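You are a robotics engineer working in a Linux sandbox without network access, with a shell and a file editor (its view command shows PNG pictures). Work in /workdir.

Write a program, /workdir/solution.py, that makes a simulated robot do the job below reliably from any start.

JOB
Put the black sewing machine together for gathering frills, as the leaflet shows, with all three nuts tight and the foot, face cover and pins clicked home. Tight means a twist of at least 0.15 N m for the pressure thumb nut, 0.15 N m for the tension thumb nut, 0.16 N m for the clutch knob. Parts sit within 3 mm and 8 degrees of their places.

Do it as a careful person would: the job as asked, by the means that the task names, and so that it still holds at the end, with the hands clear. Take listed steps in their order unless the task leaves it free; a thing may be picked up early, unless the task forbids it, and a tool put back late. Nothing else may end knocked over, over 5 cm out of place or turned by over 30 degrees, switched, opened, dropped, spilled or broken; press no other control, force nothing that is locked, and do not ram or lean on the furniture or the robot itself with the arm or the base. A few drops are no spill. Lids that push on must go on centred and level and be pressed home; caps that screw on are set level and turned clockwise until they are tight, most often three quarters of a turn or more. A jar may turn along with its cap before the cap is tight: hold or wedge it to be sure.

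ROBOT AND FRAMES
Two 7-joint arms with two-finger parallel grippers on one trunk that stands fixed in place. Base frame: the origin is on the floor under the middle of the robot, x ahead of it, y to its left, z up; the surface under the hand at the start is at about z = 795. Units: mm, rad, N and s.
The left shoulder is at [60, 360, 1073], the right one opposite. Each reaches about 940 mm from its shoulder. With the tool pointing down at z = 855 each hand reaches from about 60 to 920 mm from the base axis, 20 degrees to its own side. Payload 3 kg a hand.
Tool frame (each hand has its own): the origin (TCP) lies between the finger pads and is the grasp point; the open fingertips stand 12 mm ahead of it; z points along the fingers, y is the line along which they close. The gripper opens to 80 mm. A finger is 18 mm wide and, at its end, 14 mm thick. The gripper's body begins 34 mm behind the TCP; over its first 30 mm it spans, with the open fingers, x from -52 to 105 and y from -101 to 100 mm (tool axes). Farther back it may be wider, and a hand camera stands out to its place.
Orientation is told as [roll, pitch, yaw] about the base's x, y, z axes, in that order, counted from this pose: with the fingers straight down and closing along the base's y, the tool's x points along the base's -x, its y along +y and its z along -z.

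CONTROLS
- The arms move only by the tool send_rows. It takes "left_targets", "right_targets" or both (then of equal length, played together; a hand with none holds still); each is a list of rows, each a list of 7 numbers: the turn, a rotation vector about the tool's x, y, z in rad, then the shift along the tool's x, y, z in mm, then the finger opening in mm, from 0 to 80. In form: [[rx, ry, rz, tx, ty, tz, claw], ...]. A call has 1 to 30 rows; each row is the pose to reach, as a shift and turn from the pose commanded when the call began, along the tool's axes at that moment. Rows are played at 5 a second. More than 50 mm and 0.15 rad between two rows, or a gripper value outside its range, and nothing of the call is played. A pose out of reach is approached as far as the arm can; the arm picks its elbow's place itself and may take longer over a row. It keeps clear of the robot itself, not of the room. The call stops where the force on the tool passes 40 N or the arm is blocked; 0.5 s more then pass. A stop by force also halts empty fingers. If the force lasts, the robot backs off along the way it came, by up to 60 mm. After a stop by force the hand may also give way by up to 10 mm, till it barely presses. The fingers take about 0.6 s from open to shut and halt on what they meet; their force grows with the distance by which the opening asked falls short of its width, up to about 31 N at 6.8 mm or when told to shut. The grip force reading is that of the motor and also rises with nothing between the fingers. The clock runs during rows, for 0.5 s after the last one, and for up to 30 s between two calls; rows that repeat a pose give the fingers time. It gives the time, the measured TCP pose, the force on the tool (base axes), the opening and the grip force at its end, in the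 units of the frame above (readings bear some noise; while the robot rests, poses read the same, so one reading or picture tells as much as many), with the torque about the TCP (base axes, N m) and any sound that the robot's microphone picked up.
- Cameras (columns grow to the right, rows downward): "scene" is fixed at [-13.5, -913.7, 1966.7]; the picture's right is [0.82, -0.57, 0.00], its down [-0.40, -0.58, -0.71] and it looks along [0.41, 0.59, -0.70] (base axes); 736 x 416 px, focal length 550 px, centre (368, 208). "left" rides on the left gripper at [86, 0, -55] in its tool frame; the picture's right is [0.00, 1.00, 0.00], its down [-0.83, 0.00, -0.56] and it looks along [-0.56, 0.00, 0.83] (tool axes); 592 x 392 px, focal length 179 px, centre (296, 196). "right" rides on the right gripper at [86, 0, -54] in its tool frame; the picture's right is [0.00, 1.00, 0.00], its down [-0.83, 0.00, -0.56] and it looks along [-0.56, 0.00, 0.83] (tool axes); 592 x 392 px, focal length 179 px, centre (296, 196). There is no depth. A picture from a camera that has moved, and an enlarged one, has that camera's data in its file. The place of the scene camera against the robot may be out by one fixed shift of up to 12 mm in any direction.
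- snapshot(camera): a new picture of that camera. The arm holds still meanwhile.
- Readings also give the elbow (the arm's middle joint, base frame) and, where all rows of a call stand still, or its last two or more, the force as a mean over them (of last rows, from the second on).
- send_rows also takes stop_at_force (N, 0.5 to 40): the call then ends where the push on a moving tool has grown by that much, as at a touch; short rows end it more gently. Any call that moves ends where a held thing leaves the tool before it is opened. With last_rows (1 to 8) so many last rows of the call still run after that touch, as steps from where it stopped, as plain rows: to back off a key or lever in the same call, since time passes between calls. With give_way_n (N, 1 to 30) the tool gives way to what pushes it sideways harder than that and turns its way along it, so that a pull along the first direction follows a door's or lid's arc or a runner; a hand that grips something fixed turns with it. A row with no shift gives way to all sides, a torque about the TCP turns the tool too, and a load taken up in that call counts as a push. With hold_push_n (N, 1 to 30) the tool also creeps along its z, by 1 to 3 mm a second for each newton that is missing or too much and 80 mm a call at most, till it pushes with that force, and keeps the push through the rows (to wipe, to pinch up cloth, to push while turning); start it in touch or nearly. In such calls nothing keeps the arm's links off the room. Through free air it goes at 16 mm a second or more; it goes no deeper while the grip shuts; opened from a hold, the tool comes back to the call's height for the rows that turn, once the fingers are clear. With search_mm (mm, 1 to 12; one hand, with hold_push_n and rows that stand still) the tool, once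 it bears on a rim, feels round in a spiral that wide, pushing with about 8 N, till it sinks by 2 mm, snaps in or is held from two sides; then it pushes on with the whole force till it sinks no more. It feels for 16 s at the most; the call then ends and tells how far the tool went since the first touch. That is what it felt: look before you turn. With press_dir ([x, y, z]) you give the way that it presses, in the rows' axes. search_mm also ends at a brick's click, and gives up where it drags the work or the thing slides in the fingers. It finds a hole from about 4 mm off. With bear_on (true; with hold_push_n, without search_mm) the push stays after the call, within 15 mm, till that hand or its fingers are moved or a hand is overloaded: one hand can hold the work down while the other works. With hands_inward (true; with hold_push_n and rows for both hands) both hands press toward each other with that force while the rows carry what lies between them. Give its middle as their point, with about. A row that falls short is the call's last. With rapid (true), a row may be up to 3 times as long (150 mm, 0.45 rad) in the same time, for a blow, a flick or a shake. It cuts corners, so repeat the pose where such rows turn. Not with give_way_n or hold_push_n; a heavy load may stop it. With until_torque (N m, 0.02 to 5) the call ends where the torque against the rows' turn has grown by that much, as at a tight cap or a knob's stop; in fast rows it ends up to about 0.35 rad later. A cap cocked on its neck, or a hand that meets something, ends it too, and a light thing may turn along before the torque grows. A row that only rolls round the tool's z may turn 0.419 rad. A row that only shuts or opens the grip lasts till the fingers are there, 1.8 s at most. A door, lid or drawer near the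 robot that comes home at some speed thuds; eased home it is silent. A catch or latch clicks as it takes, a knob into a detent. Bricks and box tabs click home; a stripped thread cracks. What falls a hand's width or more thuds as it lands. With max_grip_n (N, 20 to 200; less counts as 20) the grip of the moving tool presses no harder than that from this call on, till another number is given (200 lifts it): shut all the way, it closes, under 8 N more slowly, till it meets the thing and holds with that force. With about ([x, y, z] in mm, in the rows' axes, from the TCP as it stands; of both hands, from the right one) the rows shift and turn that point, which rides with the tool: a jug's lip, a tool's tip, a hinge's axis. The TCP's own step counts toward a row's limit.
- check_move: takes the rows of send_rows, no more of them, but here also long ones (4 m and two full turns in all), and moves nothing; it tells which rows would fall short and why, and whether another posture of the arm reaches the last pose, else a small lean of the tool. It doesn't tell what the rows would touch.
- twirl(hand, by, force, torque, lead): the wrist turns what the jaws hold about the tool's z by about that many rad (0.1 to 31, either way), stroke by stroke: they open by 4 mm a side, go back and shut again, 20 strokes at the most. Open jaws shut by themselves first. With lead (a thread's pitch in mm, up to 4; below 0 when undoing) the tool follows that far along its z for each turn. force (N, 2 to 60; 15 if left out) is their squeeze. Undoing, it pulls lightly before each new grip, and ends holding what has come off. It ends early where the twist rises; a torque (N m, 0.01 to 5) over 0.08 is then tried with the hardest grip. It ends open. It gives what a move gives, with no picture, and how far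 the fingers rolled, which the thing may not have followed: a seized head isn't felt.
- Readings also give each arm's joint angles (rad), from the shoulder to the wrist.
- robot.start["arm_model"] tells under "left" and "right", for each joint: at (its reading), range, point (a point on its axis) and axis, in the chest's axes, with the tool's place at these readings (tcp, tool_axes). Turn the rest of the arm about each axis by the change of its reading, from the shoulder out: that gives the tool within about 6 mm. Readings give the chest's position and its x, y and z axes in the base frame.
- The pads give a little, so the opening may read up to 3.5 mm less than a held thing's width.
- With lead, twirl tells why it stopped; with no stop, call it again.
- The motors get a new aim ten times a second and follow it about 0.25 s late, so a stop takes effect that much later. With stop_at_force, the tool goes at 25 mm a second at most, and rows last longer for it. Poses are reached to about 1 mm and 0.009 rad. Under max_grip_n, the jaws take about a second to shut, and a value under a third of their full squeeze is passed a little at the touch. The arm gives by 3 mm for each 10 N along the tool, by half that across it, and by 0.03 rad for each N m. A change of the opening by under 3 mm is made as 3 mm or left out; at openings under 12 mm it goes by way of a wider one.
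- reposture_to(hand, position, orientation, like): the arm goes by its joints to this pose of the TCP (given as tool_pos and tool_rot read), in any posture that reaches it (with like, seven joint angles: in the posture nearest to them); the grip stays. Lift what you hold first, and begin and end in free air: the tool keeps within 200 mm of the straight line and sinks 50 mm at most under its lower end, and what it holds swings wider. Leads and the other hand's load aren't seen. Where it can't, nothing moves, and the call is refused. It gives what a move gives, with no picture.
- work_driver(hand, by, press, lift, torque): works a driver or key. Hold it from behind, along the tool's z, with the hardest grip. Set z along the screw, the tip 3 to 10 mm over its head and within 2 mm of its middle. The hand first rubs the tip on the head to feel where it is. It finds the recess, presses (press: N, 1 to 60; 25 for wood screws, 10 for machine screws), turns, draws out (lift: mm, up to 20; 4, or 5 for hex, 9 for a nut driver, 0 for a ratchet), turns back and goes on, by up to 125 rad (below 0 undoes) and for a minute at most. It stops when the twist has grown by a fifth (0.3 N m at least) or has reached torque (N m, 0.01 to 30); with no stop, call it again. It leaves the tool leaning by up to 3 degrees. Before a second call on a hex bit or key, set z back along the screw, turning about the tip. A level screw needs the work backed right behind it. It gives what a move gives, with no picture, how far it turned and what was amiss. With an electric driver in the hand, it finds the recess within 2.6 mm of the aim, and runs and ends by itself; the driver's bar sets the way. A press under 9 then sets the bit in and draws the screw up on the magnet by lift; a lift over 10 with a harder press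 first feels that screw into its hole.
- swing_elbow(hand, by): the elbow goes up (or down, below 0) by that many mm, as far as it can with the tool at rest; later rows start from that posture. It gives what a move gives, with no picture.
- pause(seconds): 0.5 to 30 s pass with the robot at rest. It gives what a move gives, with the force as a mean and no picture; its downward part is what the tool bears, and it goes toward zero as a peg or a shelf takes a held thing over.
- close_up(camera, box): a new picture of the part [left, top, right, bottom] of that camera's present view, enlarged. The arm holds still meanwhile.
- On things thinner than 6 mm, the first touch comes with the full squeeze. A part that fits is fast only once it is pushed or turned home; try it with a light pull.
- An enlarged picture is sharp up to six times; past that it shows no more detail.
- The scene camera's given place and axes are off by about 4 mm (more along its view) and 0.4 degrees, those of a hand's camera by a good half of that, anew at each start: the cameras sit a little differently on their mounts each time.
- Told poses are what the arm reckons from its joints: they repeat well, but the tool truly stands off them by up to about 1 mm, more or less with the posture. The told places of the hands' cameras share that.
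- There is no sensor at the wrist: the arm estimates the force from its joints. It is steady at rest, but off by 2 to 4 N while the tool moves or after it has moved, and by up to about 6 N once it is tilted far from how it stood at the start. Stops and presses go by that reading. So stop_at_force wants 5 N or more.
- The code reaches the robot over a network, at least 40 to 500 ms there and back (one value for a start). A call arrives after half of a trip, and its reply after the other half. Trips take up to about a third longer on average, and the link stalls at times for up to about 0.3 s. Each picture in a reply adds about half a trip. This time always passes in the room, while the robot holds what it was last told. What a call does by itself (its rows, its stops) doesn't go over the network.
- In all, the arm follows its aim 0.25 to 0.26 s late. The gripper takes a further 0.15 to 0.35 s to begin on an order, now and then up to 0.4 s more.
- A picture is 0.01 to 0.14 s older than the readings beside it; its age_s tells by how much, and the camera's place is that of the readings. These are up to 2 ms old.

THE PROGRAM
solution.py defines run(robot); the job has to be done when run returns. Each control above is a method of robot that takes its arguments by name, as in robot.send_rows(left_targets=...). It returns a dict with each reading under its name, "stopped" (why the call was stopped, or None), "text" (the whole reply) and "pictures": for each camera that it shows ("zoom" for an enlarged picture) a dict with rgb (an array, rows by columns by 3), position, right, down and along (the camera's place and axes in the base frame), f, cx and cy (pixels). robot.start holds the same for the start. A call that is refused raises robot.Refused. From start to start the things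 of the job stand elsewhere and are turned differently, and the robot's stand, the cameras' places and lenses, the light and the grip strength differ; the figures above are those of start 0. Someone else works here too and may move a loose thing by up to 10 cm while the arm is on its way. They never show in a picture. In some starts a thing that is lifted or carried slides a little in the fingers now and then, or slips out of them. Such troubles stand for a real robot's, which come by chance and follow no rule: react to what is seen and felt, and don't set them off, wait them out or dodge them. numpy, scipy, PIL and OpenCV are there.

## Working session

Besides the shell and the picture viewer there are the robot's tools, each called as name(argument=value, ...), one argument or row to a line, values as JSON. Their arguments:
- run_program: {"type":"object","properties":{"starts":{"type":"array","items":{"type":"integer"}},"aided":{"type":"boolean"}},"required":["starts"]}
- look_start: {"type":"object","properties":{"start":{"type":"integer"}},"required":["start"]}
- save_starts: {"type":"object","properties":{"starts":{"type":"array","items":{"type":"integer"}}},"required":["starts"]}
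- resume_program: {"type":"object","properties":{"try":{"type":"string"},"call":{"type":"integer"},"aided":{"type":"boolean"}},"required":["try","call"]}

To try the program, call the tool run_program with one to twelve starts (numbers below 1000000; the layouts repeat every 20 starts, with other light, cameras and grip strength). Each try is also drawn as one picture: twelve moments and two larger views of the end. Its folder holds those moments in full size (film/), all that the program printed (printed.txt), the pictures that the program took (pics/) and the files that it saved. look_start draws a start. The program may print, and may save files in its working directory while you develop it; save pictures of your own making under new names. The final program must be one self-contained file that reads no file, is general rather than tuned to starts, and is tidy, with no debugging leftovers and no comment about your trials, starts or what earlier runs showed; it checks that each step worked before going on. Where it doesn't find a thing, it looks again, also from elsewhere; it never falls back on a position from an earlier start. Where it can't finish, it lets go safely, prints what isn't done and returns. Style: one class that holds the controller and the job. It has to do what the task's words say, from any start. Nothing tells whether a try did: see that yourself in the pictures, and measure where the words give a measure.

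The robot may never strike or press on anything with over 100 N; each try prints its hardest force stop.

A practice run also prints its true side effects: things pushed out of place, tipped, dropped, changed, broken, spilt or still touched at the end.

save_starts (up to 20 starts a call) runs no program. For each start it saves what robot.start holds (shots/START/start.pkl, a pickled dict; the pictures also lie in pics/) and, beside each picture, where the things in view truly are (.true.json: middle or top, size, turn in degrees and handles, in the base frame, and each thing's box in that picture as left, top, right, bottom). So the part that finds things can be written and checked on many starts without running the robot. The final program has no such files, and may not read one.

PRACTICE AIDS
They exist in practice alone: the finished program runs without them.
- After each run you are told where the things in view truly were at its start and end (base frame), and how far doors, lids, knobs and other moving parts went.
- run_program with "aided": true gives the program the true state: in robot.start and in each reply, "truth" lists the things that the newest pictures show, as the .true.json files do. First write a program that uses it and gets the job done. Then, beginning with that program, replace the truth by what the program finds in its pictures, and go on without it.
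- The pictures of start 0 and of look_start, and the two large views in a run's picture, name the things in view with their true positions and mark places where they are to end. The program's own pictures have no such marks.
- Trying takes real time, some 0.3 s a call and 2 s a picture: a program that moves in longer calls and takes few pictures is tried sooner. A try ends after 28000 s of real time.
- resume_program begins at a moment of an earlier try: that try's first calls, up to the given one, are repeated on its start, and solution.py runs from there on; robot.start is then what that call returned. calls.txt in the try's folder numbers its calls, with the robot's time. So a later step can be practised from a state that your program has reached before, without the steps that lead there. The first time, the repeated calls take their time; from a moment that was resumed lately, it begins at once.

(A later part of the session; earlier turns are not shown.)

```bash
cd /workdir; cat src/c_motion.py
```

```text
class SewingMachineJob:
    """The controller of both arms, their eyes, and the job."""

    def __init__(self, robot):
        self.robot = robot
        self.now = robot.start
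        self.random = np.random.default_rng(0)
        self.arms = {hand: self.read_arm(hand) for hand in HANDS}
        self.claw = {hand: 80.0 for hand in HANDS}
        self.load = {hand: np.zeros((0, 4)) for hand in HANDS}
        self.mount = {hand: np.eye(4) for hand in HANDS}
        self.bias = {hand: np.zeros(7) for hand in HANDS}
        self.lens = {hand: inv(self.tool(hand)) @ camera_pose(self.now["pictures"][hand]) for hand in HANDS}
        self.doubt = {hand: 0 for hand in HANDS}
        self.machine = None
        self.fixed = dict(stand=[box(*spans) for spans in STAND])
        self.parts = {}
        self.tray = None
        self.overviews = []
        self.last_seen = {}
        self.held = {}
        self.done = []
        self.heard = ""
        self.aim = {}
        self.trail = {hand: [] for hand in HANDS}
        self.found = {hand: [PARK] for hand in HANDS}
        self.barred = {hand: np.zeros((0, 7)) for hand in HANDS}
        self.mishaps = {hand: [] for hand in HANDS}
        self.exits = {hand: [] for hand in HANDS}
        self.pinch = {}
        self.shunned = []
        self.refuted = []
        self.doubted = []
        self.taken = {}
        self.resumed = set()

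    # ---------------------------------------------------------------- kinematics

    def read_arm(self, hand):
        """The arm's joints, and balls that cover its links, in the posture of the start."""
        model, chest = self.now["arm_model"][hand], np.array(self.now["chest position"])
        point, axis = model["point"] + chest, unit(model["axis"])
        tool = shift(*(model["tcp"] + chest))
        tool[:3, :3] = Rotation.from_matrix(np.array(model["tool_axes"]).T).as_matrix()
        shoulder, upper, elbow, wrist = point[0], point[2], point[3], point[4]
        forearm = axis[4] * np.sign(axis[4] @ (wrist - elbow))
        inner = axis[5] * (1 if hand == "right" else -1)
        balls = [(0, shoulder - Z * d, 70) for d in (90, 170, 250)]
        balls += [(2, shoulder + axis[1] * d, 62) for d in (-60, 60)]
        balls += [(2, shoulder + (upper - shoulder) * k, 60) for k in (0.3, 0.55, 0.8)]
        balls += [(3, elbow + axis[3] * d, 60) for d in (-55, 0, 55)]
        balls += [(4, wrist - forearm * d, 58) for d in (350, 280, 215)]
        balls += [(5, wrist - forearm * d + inner * 70, 36) for d in (160, 110, 60)]
        balls += [(5, wrist + inner * d, 50) for d in (0, 40, 75)]
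        balls += [(6, apply(tool, (0, 0, z)), 47) for z in (-205, -240)]
        cross = np.array([np.cross(np.eye(3), a) for a in axis])
        link, middle, radius = map(np.array, zip(*balls))
        return dict(at=np.array(model["at"]), limits=np.array(model["range"]).T, point=point, axis=axis,
                    cross=cross, tool=tool, link=link, middle=middle, radius=radius)

    def links(self, hand, q):
        """For each of the postures q, how its eight links stand against the start."""
        arm = self.arms[hand]
        angle = (np.atleast_2d(q) - arm["at"])[..., None, None]
        rot = np.eye(3) + np.sin(angle) * arm["cross"] + (1 - np.cos(angle)) * (arm["cross"] @ arm["cross"])
        links = np.tile(np.eye(4), (len(rot), 8, 1, 1))
        links[:, 1:, :3, :3] = rot
        links[:, 1:, :3, 3] = arm["point"] - (rot @ arm["point"][..., None])[..., 0]
        for i in range(2, 8):
            links[:, i] = links[:, i - 1] @ links[:, i]
        return links

    def solve(self, hand, pose, seeds, rounds=40):
        """Postures near the seeds that put the tool at the pose, and which of them truly do."""
        arm, q = self.arms[hand], np.array(seeds, float, ndmin=2)
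        low, high = arm["limits"]
        for k in range(rounds):
            links = self.links(hand, q)
            tool = links[:, 7] @ arm["tool"]
            axis = (links[:, :7, :3, :3] @ arm["axis"][..., None])[..., 0]
            point = (links[:, :7, :3, :3] @ arm["point"][..., None])[..., 0] + links[:, :7, :3, 3]
            miss = np.c_[(pose[..., :3, 3] - tool[:, :3, 3]) / 300,
                         Rotation.from_matrix(pose[..., :3, :3] @ tool[:, :3, :3].mT).as_rotvec()]
            jacobian = np.concatenate([np.cross(axis, tool[:, None, :3, 3] - point) / 300, axis], 2).mT
            inverse = jacobian.mT @ np.linalg.inv(jacobian @ jacobian.mT + 1e-3 * np.eye(6))
            step = (inverse @ miss[..., None])[..., 0]
            if k < rounds - 4:
                inward = 0.5 * (np.maximum(0, low + 0.45 - q) - np.maximum(0, q - high + 0.45))
                step += inward - (inverse @ jacobian @ inward[..., None])[..., 0]
            q = np.clip(q + step / np.maximum(1, np.abs(step).max(1, keepdims=True) / 0.5), low, high)
        return q, np.abs(miss).max(1) < 0.004

    def joints(self, hand):
        return np.array(self.now[hand + "_joint angles"])

    def screws(self, hand):
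        """For each joint, the twist that the hand gets from a turn of it in the present posture."""
        arm, links = self.arms[hand], self.links(hand, self.joints(hand))[0, :7]
        axis = (links[:, :3, :3] @ arm["axis"][..., None])[..., 0]
        point = (links[:, :3, :3] @ arm["point"][..., None])[..., 0] + links[:, :3, 3]
        return np.c_[axis, np.cross(point, axis)]

    def slant(self, hand):
        """What turns a pose that the arm tells into the true one."""
        return twist(self.bias[hand] @ self.screws(hand))

    def told(self, hand):
        pose = shift(*self.now[hand + "_tool_pos"])
        pose[:3, :3] = Rotation.from_euler("xyz", self.now[hand + "_tool_rot"]).as_matrix()
        return pose @ DOWN

    def tool(self, hand):
        return self.slant(hand) @ self.told(hand)

    # ---------------------------------------------------------------- keeping clear

    def obstacles(self, skip=()):
        boxes = [b for name, boxes in self.fixed.items() if name not in skip for b in boxes]
        return boxes + [self.part_box(part) for name, part in self.parts.items() if name not in skip]

    @contextmanager
    def supposing(self, **changes):
        """For a while, parts stand elsewhere in the map, or with None are gone from it."""
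        parts = self.parts
        self.parts = {name: part for name, part in {**parts, **changes}.items() if part}
        try:
            yield
        finally:
            self.parts = parts

    @staticmethod
    def part_box(part):
        x, y, z = KINDS[part["kind"]]["size"]
        return box((-x, 8 if part["kind"] == "foot" else x), (-y, y), (0, z), part["pose"])

    @staticmethod
    def box_gap(middles, radii, boxes):
        """The least gap between balls (posture, ball, 3) and boxes, for each posture."""
        gap = np.full(len(middles), np.inf)
        for pose, half in boxes:
            out = np.abs((middles - pose[:3, 3]) @ pose[:3, :3]) - half
            apart = np.sqrt((np.maximum(out, 0) ** 2).sum(2)) + np.minimum(out.max(2), 0)
            gap = np.minimum(gap, (apart - radii).min(1))
        return gap

    @staticmethod
    def ball_gap(middles, radii, others, other_radii):
        apart = np.linalg.norm(middles[:, :, None] - others[:, None], axis=3)
        return (apart - radii[:, None] - other_radii).min((1, 2))

    def hand_balls(self, hand, tools, claw=None, fingers=True, load=True):
        """Middles (pose, ball, 3) and radii of the hand and its load at these tool poses."""
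        finger = FINGER + (0, (self.claw[hand] if claw is None else claw) / 2, 0, 0)
        balls = np.vstack([HAND] + [finger, finger * (1, -1, 1, 1)] * fingers + [self.load[hand]] * (fingers and load))
        return spread(tools, balls[:, :3]), balls[:, 3]

    def arm_balls(self, hand, q):
        arm, links = self.arms[hand], self.links(hand, q)
        moved = links[:, arm["link"]]
        middles = (moved[..., :3, :3] @ arm["middle"][..., None])[..., 0] + moved[..., :3, 3]
        return middles, arm["radius"], links[:, 7] @ arm["tool"]

    def gap(self, hand, q, with_hand=True):
        """How far the arm is from the room, the other arm and itself, for each posture."""
        link = self.arms[hand]["link"]
        arm, radii, tools = self.arm_balls(hand, q)
        body, body_radii = self.hand_balls(hand, tools, fingers=with_hand)
        far, far_radii, far_tool = self.arm_balls(other(hand), self.joints(other(hand)) if with_hand else PARK)
        far_body, far_body_radii = self.hand_balls(other(hand), far_tool)
        far = np.hstack([far, far_body[:, ::3]])
        far_radii = np.r_[far_radii + 25 * (link > 0), far_body_radii[::3] + 40]
        outer = np.hstack([arm[:, link >= 5], body]), np.r_[radii[link >= 5], body_radii]
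        fore = (link == 4) | (link == 5) & (radii < 40)
        gaps = [self.box_gap(arm[:, link > 2], radii[link > 2], self.obstacles()),
                self.ball_gap(*outer, arm[:, link <= 2], radii[link <= 2] + 30),
                self.ball_gap(body[:, :len(HAND) - 2], body_radii[:len(HAND) - 2], arm[:, fore], radii[fore]),
                self.ball_gap(np.hstack([arm, body[:, ::3]]), np.r_[radii, body_radii[::3]], far, far_radii),
                self.box_gap(body, body_radii, self.obstacles() if with_hand else self.fixed["stand"])]
        barred = (np.abs(np.atleast_2d(q)[:, None] - self.barred[hand]).max(2) < 0.2).any(1)
        return np.where(barred, -1, np.min(gaps, axis=0))

    def inland(self, hand, q):
        """How far the tool is inside the table's front and left edges, for each posture."""
        x, y, _ = (inv(self.machine) @ self.links(hand, q)[:, 7] @ self.arms[hand]["tool"])[:, :3, 3].T
        return np.minimum(x - TABLE_FRONT, TABLE_LEFT - y)

    def hand_gap(self, hand, way, claw=None, skip=()):
        """How close the hand comes to anything on its way; its fingers may touch the things to skip."""
        poses = way[:1] + [p for a, b in zip(way, way[1:]) for p in self.between(a, b, 15, 0.3)]
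        fingers = self.box_gap(*self.hand_balls(hand, poses, claw, load=False), self.obstacles(skip))
        return min(fingers.min(), self.box_gap(*self.hand_balls(hand, poses, fingers=False), self.obstacles()).min())

    # ---------------------------------------------------------------- planning

    def seeds(self, count):
        return USUAL + self.random.uniform(-1, 1, (count, 7)) * (1.8, 1.2, 1.8, 0.7, 2.4, 1.2, 2.6)

    def posture(self, hand, poses, wide=False):
        """The best posture at the first pose from which the arm can run through the others, and its cost."""
        low, high = self.arms[hand]["limits"]
        start, found = self.joints(hand), np.array(self.found[hand])
        tools = self.links(hand, found)[:, 7] @ self.arms[hand]["tool"]
        alike = np.linalg.norm((tools - poses[0]) * (100, 100, 100, 1), axis=(1, 2)).argsort()[:4]
        seeds = [start, found[alike], self.seeds(32)] + [self.random.uniform(low, high, (300, 7))] * wide
        first, good = self.solve(hand, poses[0], np.vstack(seeds))
        first = q = first[good]
        gap, room = np.full(len(q), np.inf), np.full(len(q), np.inf)
        for pose in [poses[0]] + [p for a, b in zip(poses, poses[1:]) for p in self.between(a, b, 60, 0.5)]:
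            if len(q):
                q, good = self.solve(hand, pose, q, 7)
                gap = np.minimum(gap, np.where(good, self.gap(hand, q, with_hand=False), -np.inf))
                room = np.minimum(room, np.minimum(q - low, high - q).min(1))
        cost = (0.25 * np.linalg.norm((first - start) * (1, 1, 1, 1, 0.7, 0.7, 0.4), axis=1)
                + 0.3 * np.linalg.norm((first - USUAL) * (0.8, 1, 0.8, 0, 0.8, 0, 0.2), axis=1)
                + np.maximum(0, 60 - gap) / 15 + np.maximum(0, 14 - gap) + 8 * np.maximum(0, 0.3 - room)
                + 3 * (first[:, 5] < 0.15))
        cost[(gap < 0) | (room < 0.05)] = np.inf
        if not np.isfinite(cost).any():
            return None, np.inf
        self.found[hand] = self.found[hand][-600:] + [first[cost.argmin()]]
        return first[cost.argmin()], cost.min()

    def slack(self, hand, poses):
        """By how much the stretched arm is longer than it needs to be, for each pose of the tool."""
        x, y, z, _ = (inv(poses) @ np.r_[self.arms[hand]["point"][0], 1]).T
        return 716 - np.hypot(np.hypot(x, y) - 88, z + 210)

    def choose(self, hand, ways, claw=None, skip=(), need=0.6):
        """Of several ways (lists of tool poses) the best one that is clear, as cost, way and first posture."""
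        gaps = np.array([self.hand_gap(hand, way, claw, skip) if self.slack(hand, way).min() > 0 else -np.inf for way in ways])
        best = np.inf, None, None
        for wide in (False, True):
            for k in np.argsort(-gaps)[:40]:
                misses = [untwist(inv(pose) @ ways[k][1 % len(ways[k])]) for pose in self.mishaps[hand]]
                tight = max(0, 20 - gaps[k]) / 6 + 4 * sum(np.abs(miss / (0.4, 0.4, 0.4, 60, 60, 110)).max() < 1 for miss in misses)
                if gaps[k] >= need and tight + 1.2 < best[0]:
                    q, cost = self.posture(hand, ways[k], wide)
                    if cost + tight < best[0]:
                        best = cost + tight, ways[k], q
            if best[0] < 6:
                break
        return best

    @staticmethod
    def between(a, b, step, angle):
        """Poses on the straight way from a to b, b included."""
        way = untwist(inv(a) @ b)
        count = int(max(1, np.ceil(np.linalg.norm(way[3:]) / step), np.ceil(np.linalg.norm(way[:3]) / angle)))
        return [a @ twist(way * k / count) for k in range(1, count + 1)]

    def route(self, hand, goal, over_table):
        """Postures that lead to the goal with straight runs of the joints clear of everything."""
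        def gap(q):
            return np.minimum(self.gap(hand, q), self.inland(hand, q) - 10) if over_table else self.gap(hand, q)

        start = self.joints(hand)
        ends = gap([start, goal])

        def free(a, b):
            q = np.linspace(a, b, int(np.abs(b - a).max() / 0.04) + 2)
            need = [end - 3 + 50 * np.maximum(0, np.abs(q - at).max(1) - 0.1) for end, at in zip(ends, (start, goal))]
            need = np.minimum(20, np.min(need, axis=0))
            return all((gap(q[k::4]) >= need[k::4]).all() for k in (2, 0, 1, 3) if len(q) > k)

        def drawn(q, back, height):
            tool = self.links(hand, q)[0, 7] @ self.arms[hand]["tool"] @ shift(z=-back)
            moved, good = self.solve(hand, shift(z=max(0, height - tool[2, 3])) @ tool, q, 15)
            return moved[0] if good[0] else q

        def shortest(path):
            if len(path) < 3:
                return path
            far = next(k for k in range(len(path) - 1, 0, -1) if k == 1 or free(path[0], path[k]))
            return path[:1] + shortest(path[far:])

        def tightened(path):
            for k in [*range(1, len(path) - 1)] * 3:
                a, b, c = path[k - 1:k + 2]
                pulled = (b + share * (toward - b) for share in (0.6, 0.3) for toward in ((a + c) / 2, a, c))
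                path[k] = next((q for q in pulled if free(a, q) and free(q, c)), b)
            return shortest(path)

        if free(start, goal):
            return [start, goal]
        trees = [[[start]], [[goal]]]
        low, high = self.arms[hand]["limits"] + np.array([[0.1], [-0.1]])
        aims = [drawn(q, 0, 1130) for q in (start, goal, (start + goal) / 2)] + [PARK]
        near = [drawn(q, back, 0) for back in (50, 120) for q in (goal, start, (start + goal) / 2)] * (hand in self.held)
        first = near + aims + self.trail[hand][::-1] + aims
        for k in range(300 if over_table else 900):
            scatter = min(1.2, 0.15 + k / 200)
            aim = first[k] if k < len(first) else np.clip(aims[k % 4] + self.random.normal(0, scatter, 7), low, high)
            if gap(aim)[0] < 20:
                continue
            joined = []
            for tree in trees:
                closest = sorted(tree, key=lambda path: np.linalg.norm(path[-1] - aim))[:2]
                path = next((path for path in closest if free(path[-1], aim)), None)
                if path:
                    tree.append(path + [aim])
                    joined.append(tree[-1])
            if len(joined) == 2:
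                path = shortest(joined[0] + joined[1][-2::-1])
                return tightened(path) if hand in self.held else path
        return None

    # ---------------------------------------------------------------- moving

    def call(self, control, hand, **arguments):
        self.aim.pop(hand, None)
        if control != "send_rows":
            arguments["hand"] = hand
        self.now = getattr(self.robot, control)(**arguments)
        self.heard += str(self.now.get("heard", ""))
        if hand in self.held and self.now[hand + "_opening"] < self.pinch[hand] - 3.5:
            self.let_go(hand, None)
            self.grip(hand, self.pinch[hand] + 5)
            raise RuntimeError("it slipped out of the fingers")
        return self.now

    def plain(self, hand, a, b):
        """Whether reposture_to will run the joints straight from a to b."""
        tools = self.links(hand, np.linspace(a, b, 9))[:, 7] @ self.arms[hand]["tool"]
        places = tools[:, :3, 3]
        upright = (tools[:, :3, :3] @ tools[0, 2, :3])[:, 2].min() > np.cos(np.radians(16))
        return (np.linalg.norm(places - np.linspace(places[0], places[-1], 9), axis=1).max() < 120
                and places[:, 2].min() > places[[0, -1], 2].min() - 30 and np.abs(b - a)[:6].max() < 1.6
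                and (upright or not len(self.load[hand])))

    def travel(self, hand, goal):
        """Takes the arm to the posture through free air, with the other arm out of the way."""
        self.withdraw(hand)
        if goal is not PARK:
            self.park(other(hand))
        for _ in range(4):
            path = hand in self.held and self.route(hand, goal, True) or self.route(hand, goal, False)
            if path is None:
                return False
            self.trail[hand] = [] if goal is PARK else (self.trail[hand] + path)[-12:]
            if all(self.run_joints(hand, a, b, b is goal) for a, b in zip(path, path[1:])):
                return True
        return False

    def run_joints(self, hand, a, b, last):
        """Runs the joints straight from a to b, piece by piece; tells whether the arm followed."""
        longest = np.inf
        while (rest := np.abs(b - a).max()) > 1e-6:
            share = next(k for k in min(1, longest / rest) * 0.85 ** np.arange(40) if self.plain(hand, a, a + (b - a) * k))
            q = a + (b - a) * share
            pose = self.links(hand, q)[0, 7] @ self.arms[hand]["tool"]
            try:
                self.call("reposture_to", hand, position=pose[:3, 3].tolist(),
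                          orientation=roll_pitch_yaw(pose @ DOWN), like=q.tolist())
            except self.robot.Refused:
                if share * rest > 0.4:
                    longest = 0.7 * share * rest
                    continue
                if not self.may_go(hand, pose, min(10, self.gap(hand, [a, q]).min() - 5)):
                    self.bar(hand, q)
                    return False
                self.move(hand, self.slant(hand) @ pose, 15)
            a = q
            if self.now["stopped"]:
                self.bar(hand, a)
                raise RuntimeError(f"the {hand} arm was stopped on its way")
            self.aim[hand] = pose
            if np.abs(self.joints(hand) - a).max() > 0.5 and not (last and np.abs(b - a).max() <= 1e-6):
                self.bar(hand, a)
                return False
        return True

    def bar(self, hand, q):
        """Keeps later plans away from a posture that the arm did not take as asked."""
        if np.abs(q - PARK).max() > 0.25:
            self.barred[hand] = np.vstack([self.barred[hand][-7:], q])

    def mishap(self, hand, what):
        """Ends the present attempt, and lets later plans prefer other poses of this hand."""
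        self.mishaps[hand] = self.mishaps[hand][-5:] + [self.tool(hand)]
        self.bar(hand, (self.trail[hand] or [PARK])[-1])
        raise RuntimeError(f"the {hand} hand {what}")

    def withdraw(self, hand):
        """Backs the hand out of a tight place by the way that it came in, without turning it."""
        while self.exits[hand]:
            place = self.exits[hand].pop()[:3, 3]
            if not any(self.slide(hand, place - self.tool(hand)[:3, 3], step, stop_at_force=25) for step in (8, 3)):
                raise RuntimeError(f"the {hand} hand is caught")

    def may_go(self, hand, pose, need=10):
        """Whether the tool can go straight to the pose and keep so far from everything."""
        q = self.joints(hand)
        for between in self.between(self.tool(hand), pose, 25, 0.3):
            q, good = self.solve(hand, between, q, 8)
            if not good[0] or self.gap(hand, q)[0] < need or self.slack(hand, between) < 0:
                return False
        return True

    def park(self, hand):
        if np.abs(self.joints(hand) - PARK).max() > 0.3 and not self.travel(hand, PARK):
            raise RuntimeError(f"the {hand} arm has no free way back")

    def play(self, hand, rows, **options):
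        """Sends rows (turn and shift) and keeps track of the pose that the arm is told to hold."""
        here = self.aim.get(hand, self.told(hand))
        targets = [[*map(float, row), self.claw[hand]] for row in rows]
        stopped = self.call("send_rows", hand, **{hand + "_targets": targets}, **options)["stopped"]
        way = np.array(rows[-1], float)
        if "out of reach" in self.now["text"] and np.linalg.norm((here @ twist(way) - self.told(hand))[:3, 3]) > 4:
            self.mishap(hand, "fell short")
        if stopped and "row's line" in stopped and way[3:].any():
            way *= (inv(here) @ self.told(hand))[:3, 3] @ way[3:] / (way[3:] @ way[3:])
        elif stopped or "hold_push_n" in options:
            return not stopped
        self.aim[hand] = here @ twist(way)
        return not stopped

    def move(self, hand, pose, step=30, **options):
        """Moves the tool straight to the pose; tells whether it got there without a stop."""
        here = self.aim.get(hand, self.told(hand))
        rows = [untwist(inv(here) @ p) for p in self.between(here, inv(self.slant(hand)) @ pose, step, 0.12)]
        return self.play(hand, rows[:30], **options) and (len(rows) <= 30 or self.move(hand, pose, step, **options))

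    def slide(self, hand, vector, step=30, **options):
        """Shifts the tool by the vector, in rows of so many mm; tells whether it got there without a stop."""
        return self.move(hand, shift(*vector) @ self.slant(hand) @ self.aim.get(hand, self.told(hand)), step, **options)

    def reach(self, hand, pose, step=30, **options):
        """Moves the tool to the pose and takes out what it then misses by."""
        if not self.move(hand, pose, step, **options):
            self.mishap(hand, "met something")
        miss = untwist(inv(self.tool(hand)) @ pose)
        size = np.linalg.norm(miss * (50, 50, 50, 1, 1, 1))
        if size > 5:
            self.mishap(hand, "fell short")
        if size > 0.25:
            self.play(hand, [miss])

    def press(self, hand, way, force, rows=10, circle=0, **options):
        """Presses along the way with this force for so many rows, in which the tool may go round a level circle."""
        axes = self.tool(hand)[:3, :3]
        shifts = np.vstack([rim(circle, 0, rows - 1)[:, :3], 0 * Z]) @ axes
        self.play(hand, np.c_[0 * shifts, shifts], hold_push_n=force, press_dir=(way @ axes).tolist(), **options)

    def grip(self, hand, claw):
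        """Sets the opening of the fingers, which may first have to come off the table; gives what it then is."""
        self.claw[hand] = float(claw)
        if not self.play(hand, np.zeros((2, 6))):
            self.slide(hand, -self.tool(hand)[:3, 2])
            self.play(hand, np.zeros((2, 6)))
        return self.now[hand + "_opening"]
```

```bash
cd /workdir; cat src/d_eyes.py; cat src/h_job.py
```

```text
    # ---------------------------------------------------------------- seeing

    def shoot(self, hand, point, span):
        """An enlarged picture that is so many mm high round the point."""
        whole = self.robot.start["pictures"][hand]
        middle = np.array([whole["cx"], whole["cy"]])
        local = apply(inv(self.eye(hand)), point)
        half = middle * np.clip(whole["f"] * span / 2 / local[2] / middle[1], 1 / 6, 1)
        centre = np.clip(middle + whole["f"] * local[:2] / local[2], half, 2 * middle - half)
        zoom = self.robot.close_up(camera=hand, box=[*map(float, centre - half), *map(float, centre + half)])
        zoom = zoom["pictures"]["zoom"]
        view = dict(hand=hand, rgb=np.asarray(zoom["rgb"], np.float32), told=camera_pose(zoom), f=zoom["f"],
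                    screws=self.screws(hand), centre=np.array([zoom["cx"], zoom["cy"]]) - 0.5)
        return dict(self.corrected(view), point=point, span=span, change=np.ones(view["rgb"].shape[:2], np.float32))

    def corrected(self, view):
        hand = view["hand"]
        return dict(view, pose=twist(self.bias[hand] @ view["screws"]) @ view["told"] @ self.mount[hand])

    def eye(self, hand):
        return self.tool(hand) @ self.lens[hand] @ self.mount[hand]

    def face(self, hand, point, offsets, rolls=range(0, 360, 45)):
        """Brings the camera to the first of these offsets from the point that it can take, looking at it."""
        for offset in offsets:
            along = -unit(offset)
            right = unit(np.cross(along, X + Z))
            camera = shift(*np.add(point, offset))
            camera[:3, :3] = np.c_[right, np.cross(along, right), along]
            ways = [[camera @ turn(Z, roll) @ turn(X, -15) @ inv(self.lens[hand])] for roll in rolls]
            cost, _, q = self.choose(hand, ways, need=20)
            if cost < 8 and self.travel(hand, q):
                return True
        return False

    @staticmethod
    def gilding(points, middles):
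        """1 where these points of the bed lie on one of the diamonds, else 0."""
        x, y = np.moveaxis(np.abs(points[..., None, :2] - middles[:, :2]), -1, 0)
        return ((np.abs(x + y - 5.1) < 1.7) | (np.hypot(x, y - 8.1) < 1.6)).any(-1).astype(np.float32)

    def match_bed(self, views):
        """The machine's pose that best fits the black bed's front edge and its diamonds, and the score."""
        origin = shift(-80, 0, 0)
        points = plane(origin, (40, 210), 2)
        off_bed = (points[..., 0] < -89) | (np.abs(points[..., 1]) > 180)
        pattern = cv2.GaussianBlur(0.6 * off_bed + 1.5 * self.gilding(points, DIAMONDS), (0, 0), 0.8)
        best = 0, None
        for yaw in range(-10, 11):
            frame = shift(460, 150, BED_HEIGHT) @ turn(Z, yaw)
            points = plane(frame, (260, 620), 2)
            seen = np.fmax.reduce([yellowness(sample(view, points)) for view in views])
            seen = np.nan_to_num(seen, nan=np.nanmean(seen) / 2)
            match = cv2.matchTemplate(seen, pattern.astype(np.float32), cv2.TM_CCOEFF_NORMED)
            if match.max() > best[0]:
                corner = np.unravel_index(match.argmax(), match.shape)
                frame[:3, 3] = points[tuple(np.add(corner, np.array(pattern.shape) // 2))]
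                best = match.max(), frame @ inv(origin)
        return best

    def find_diamonds(self, view):
        """The diamonds that the view shows, as their places on the bed and their pixels."""
        middle = shift(0, 48, 0)
        rows = cv2.GaussianBlur(self.gilding(plane(middle, (80, 140), 1), DIAMONDS), (0, 0), 1)
        seen = np.nan_to_num(np.clip(yellowness(sample(view, plane(self.machine @ middle, (104, 164), 1))), 0, 80))
        match = cv2.matchTemplate(seen - cv2.blur(seen, (15, 15)), rows, cv2.TM_CCORR)
        match *= 1 - (plane(np.eye(4), (24, 24), 1) ** 2).sum(-1) / 1000
        bed = self.machine @ shift(*np.subtract(np.unravel_index(match.argmax(), match.shape), 24))
        mark = cv2.GaussianBlur(self.gilding(plane(np.eye(4), (8, 8), 1 / 3), np.zeros((1, 3))), (0, 0), 1.5)
        found = []
        for diamond in DIAMONDS:
            seen = yellowness(sample(view, plane(bed @ shift(*diamond), (14, 14), 1 / 3)))
            if not seen.std() > 4:
                continue
            match = cv2.matchTemplate(seen, mark, cv2.TM_CCOEFF_NORMED)
            i, j = np.unravel_index(match.argmax(), match.shape)
            if match[i, j] > 0.78 and 0 < min(i, j) and max(i, j) < len(match) - 1:
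                peak = [k + (a - c) / (2 * (a - 2 * b + c)) for k, (a, b, c) in
                        ((i, match[i - 1:i + 2, j]), (j, match[i, j - 1:j + 2]))]
                offset = np.r_[(np.array(peak) - len(match) // 2) / 3, 0]
                found.append([*diamond, *project(view, apply(bed, diamond + offset))])
        return np.array(found)

    def adjust(self, sightings):
        """Fits the machine's pose, the cameras' seats and the joints' zeros to the diamonds seen.

        Gives how far each sighting then misses.
        """
        guess = self.machine
        scatter = np.tile(np.repeat([0.004, 2.0, 0.0012], (3, 3, 7)), 2)

        def misses(x):
            self.machine = guess @ twist([0, 0, *x[:4]])
            for hand, own in zip(HANDS, x[4:].reshape(2, 13)):
                self.mount[hand], self.bias[hand] = twist(own[:6]), own[6:]
            out = []
            for view, found in sightings:
                view, points = self.corrected(view), apply(self.machine, found[:, :3])
                out.append((project(view, points) - found[:, 3:]) * apply(inv(view["pose"]), points)[:, 2:] / view["f"])
            return out

        def weighted(x):
            return np.concatenate([x[4:] / scatter, [(guess[2, 3] + x[3] - BED_HEIGHT) / 2]]
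                                  + [miss.ravel() / 0.06 / np.sqrt(len(miss)) for miss in misses(x)])

        fit = least_squares(weighted, np.zeros(30), loss="soft_l1", x_scale="jac")
        return np.array([np.median(np.linalg.norm(miss, axis=1)) for miss in misses(fit.x)])

    def find_machine(self):
        """Finds the machine roughly, from high above."""
        self.fixed["unknown"] = [box((200, 1500), (-1500, 1500), (0, 1045))]
        views = []
        for x, y in ((480, -30), (480, 330), (400, 150), (600, 450), (600, 150), (600, -150)):
            hand = HANDS[y < 200]
            if self.face(hand, (x, y, BED_HEIGHT), [(-40, 0, 520), (-120, 0, 480)]):
                views.append(self.shoot(hand, (x, y, BED_HEIGHT), 560))
            if len(views) > 1:
                score, self.machine = self.match_bed(views)
                if score > 0.5:
                    break
        else:
            raise RuntimeError("the machine was not found")
        del self.fixed["unknown"]
        self.fixed["leaflet"] = [box((70, 460), (-690, -70), (TABLE, 210), self.machine)]
        self.set_furniture()

    def set_furniture(self):
        for name, boxes in (("bed", BED), ("machine", MACHINE), ("room", ROOM)):
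            self.fixed[name] = [box(*spans, self.machine) for spans in boxes]

    def calibrate(self):
        """Looks at the bed's diamonds from many sides with each hand, and fits machine and hands to them."""
        sightings = []
        for hand, side in (("left", 1), ("right", -1)):
            looks = [((-30, 0, 250), (0, 180)), ((-70, 30 * side, 250), (90, -90)), ((-130, 0, 270), (180, 135, 225)),
                     ((-170, 0, 150), range(0, 360, 45)), ((-70, 170 * side, 160), range(0, 360, 45)),
                     ((70, 150, 280) if side > 0 else (60, -40, 370), (0, 90, 180, 270))]
            for offset, rolls in looks:
                point = apply(self.machine, (-71 + 50 * (offset[0] > 0), 48, 0))
                if self.face(hand, point, [offset, np.multiply(offset, 1.3)], rolls):
                    first = all(view["hand"] != hand for view, _ in sightings)
                    view = self.shoot(hand, point, 280 if first else 190)
                    found = self.find_diamonds(view)
                    if len(found) > 4:
                        sightings.append((view, found))
                        misses = self.adjust(sightings)
                        if misses.max() > 1.5:
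                            sightings.pop(misses.argmax())
        if len(sightings) < 3:
            raise RuntimeError("the machine's bed is not seen well enough")
        self.adjust(sightings)
        self.doubt = {hand: max(0, 4 - sum(view["hand"] == hand for view, _ in sightings)) for hand in HANDS}
        self.set_furniture()

    def find_leaflet(self):
        """Finds the leaflet, which stands in the arms' way, by its white margin."""
        point = apply(self.machine, (200, -420, 40))
        if self.face("right", point, [(-260, 0, 430), (-330, 0, 400), (-330, 120, 400)]):
            score, pose = self.match_leaflet([self.shoot("right", point, 700)])
            if score > 0.3:
                self.fixed["leaflet"] = [box((0, 40), (-216, 216), (0, 308), pose @ LEAFLET_SLOPE),
                                         box((130, 300), (-216, 216), (0, 200), pose)]

    def match_leaflet(self, views):
        edges = outline([(305, -213), (0, -213), (0, 213), (305, 213), (305, -213)], 0, 30)
        inside, outside = (apply(LEAFLET_SLOPE @ turn(Y, -90), edges[:, :3] + k * edges[:, 3:]) for k in (4, -8))
        papers = [self.tint(cv2.blur(view["rgb"], (3, 3)), "steel") * np.minimum(1, view["rgb"][..., 1] / 120)
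                  for view in views]
        pose = self.machine @ shift(190, -390, TABLE)
        for step in (6, 1.5):
            places = plane(pose, (25 * step, 30 * step), step).reshape(-1, 1, 3)
            tries = []
            for yaw in np.arange(-20, 21) * step / 3:
                spin = pose[:3, :3] @ turn(Z, yaw)[:3, :3]
                score = sum(np.nan_to_num(sample(view, places + inside @ spin.T, paper)
                                          - sample(view, places + outside @ spin.T, paper)).mean(1)
                            for view, paper in zip(views, papers))
                tries.append((score.max(), score.argmax(), yaw))
            score, place, yaw = max(tries)
            pose = pose @ turn(Z, yaw)
            pose[:3, 3] = places[place, 0]
        return score, pose

    # ---------------------------------------------------------------- the job

    def search(self, name):
        """Looks for a part that is not in the map: among what is new, on its seat, a pin in its cup, then everywhere."""
        last = self.last_seen.get(name)
        self.look_round(name)
        if name in self.parts and self.parts[name]["score"] > 0.55:
            return
        if last is not None and self.over_seat(name, last):
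            self.resume(name)
        elif name not in self.parts and (self.taken.get(name) or {}).get("kind") == "pin":
            self.parts[name], self.taken[name] = self.taken[name], None
        elif name not in self.parts:
            self.search_everywhere(name, last)

    def search_everywhere(self, name, last):
        places = [apply(self.machine, (x, y, TABLE)) for _, x, y in SECOND_SURVEY + SURVEY]
        if last is not None:
            last = np.r_[last[:2, 3], places[0][2]]
            places = [last] + sorted(places, key=lambda place: np.linalg.norm(place - last))
        for height, slant, scatter in ((430, 0, 0), (300, 150, 60)):
            for k, place in enumerate(places + self.random.normal(0, (scatter, scatter, 0), (len(places), 3))):
                self.look_over(HANDS[bool(place[1] < 40)], place, height, slant, name)
                self.place_tray()
                if name in self.parts and self.parts[name]["score"] > 0.6 - 0.04 * k:
                    return
        raise Hopeless(f"the {name} was not found")

    def advance(self, name):
        """Does the next thing that the part needs."""
        if self.held:
            holder = next(iter(self.held))
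            self.put_down(holder, self.parking_spot(holder))
        elif name not in self.parts:
            self.search(name)
        else:
            if self.rolls(name) and (NAMES[name] == "pin" or not self.on_bed(self.parts[name]["pose"])):
                self.inspect(name)
            self.take_on(name)

    def take_on(self, name):
        """Takes the part to its seat, or else nearer to being taken there."""
        plan = self.plan(name)
        if not plan and (neighbour := self.blocker(name)) and self.make_room(neighbour):
            return
        if plan := plan or self.rolls(name) and self.plan_askew(name):
            hand, hold, spot = plan
            self.pick(hand, name, hold)
            if spot:
                self.put_down(hand, spot)
            else:
                self.fit(hand, self.approach(hand, name, hold))
        elif self.parts[name]["score"] > 0.6 and (way := self.way_into_the_open(name)):
            self.drag(*way)
        else:
            self.lose(name)
            raise RuntimeError("no arm can take it to its seat")

    def make_room(self, name):
        """Moves a part that would be in the way, or hard to get at, to a better place; tells whether it could."""
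        with self.supposing(**dict.fromkeys(self.loose())):
            takers = self.takers(name)
        self.shunned.append(self.parts[name]["pose"][:3, 3])
        relay = self.plan_relay(name, NAMES[name], takers, self.givers(name))
        if relay:
            self.pick(relay[0], name, relay[1])
            self.put_down(relay[0], relay[2])
        return bool(relay)

    def attempt(self, action, *arguments):
        """Tells whether the action went through."""
        try:
            action(*arguments)
        except (RuntimeError, ValueError, LookupError, self.robot.Refused) as trouble:
            print(*arguments, "-", trouble)
            return False
        return True

    def assemble(self):
        for action in (self.find_machine, self.calibrate, self.find_leaflet, self.survey):
            if not any(self.attempt(action) for _ in range(3)):
                raise Hopeless("the machine and its parts could not be surveyed")
        for name in STEPS:
            if name in self.parts and not self.held and self.troublesome(name):
                self.attempt(self.make_room, name)
        for name in STEPS:
            for _ in range(40):
                if name not in self.done:
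                    self.attempt(self.advance, name)
            if name not in self.done:
                raise Hopeless(f"the {name} could not be fitted")

    def clear_hand(self, hand):
        """Puts down what the hand holds, or lets go of it where it is stuck, and takes the arm away."""
        if hand in self.held and not any(self.attempt(self.advance, self.held[hand][0]) for _ in range(3) if hand in self.held):
            if hand in self.held:
                self.release(hand, None, -self.tool(hand)[:3, 2])
        self.withdraw(hand)
        self.park(hand)

    def work(self):
        try:
            self.assemble()
        except Hopeless as failure:
            print("Giving up:", failure)
        for hand in sorted(HANDS, key=lambda hand: hand not in self.held):
            any(self.attempt(self.clear_hand, hand) for _ in range(3))
        left = [name for name in STEPS if name not in self.done]
        print("Not done: " + ", ".join(left) if left else "The machine is put together.")


def run(robot):
    SewingMachineJob(robot).work()
```

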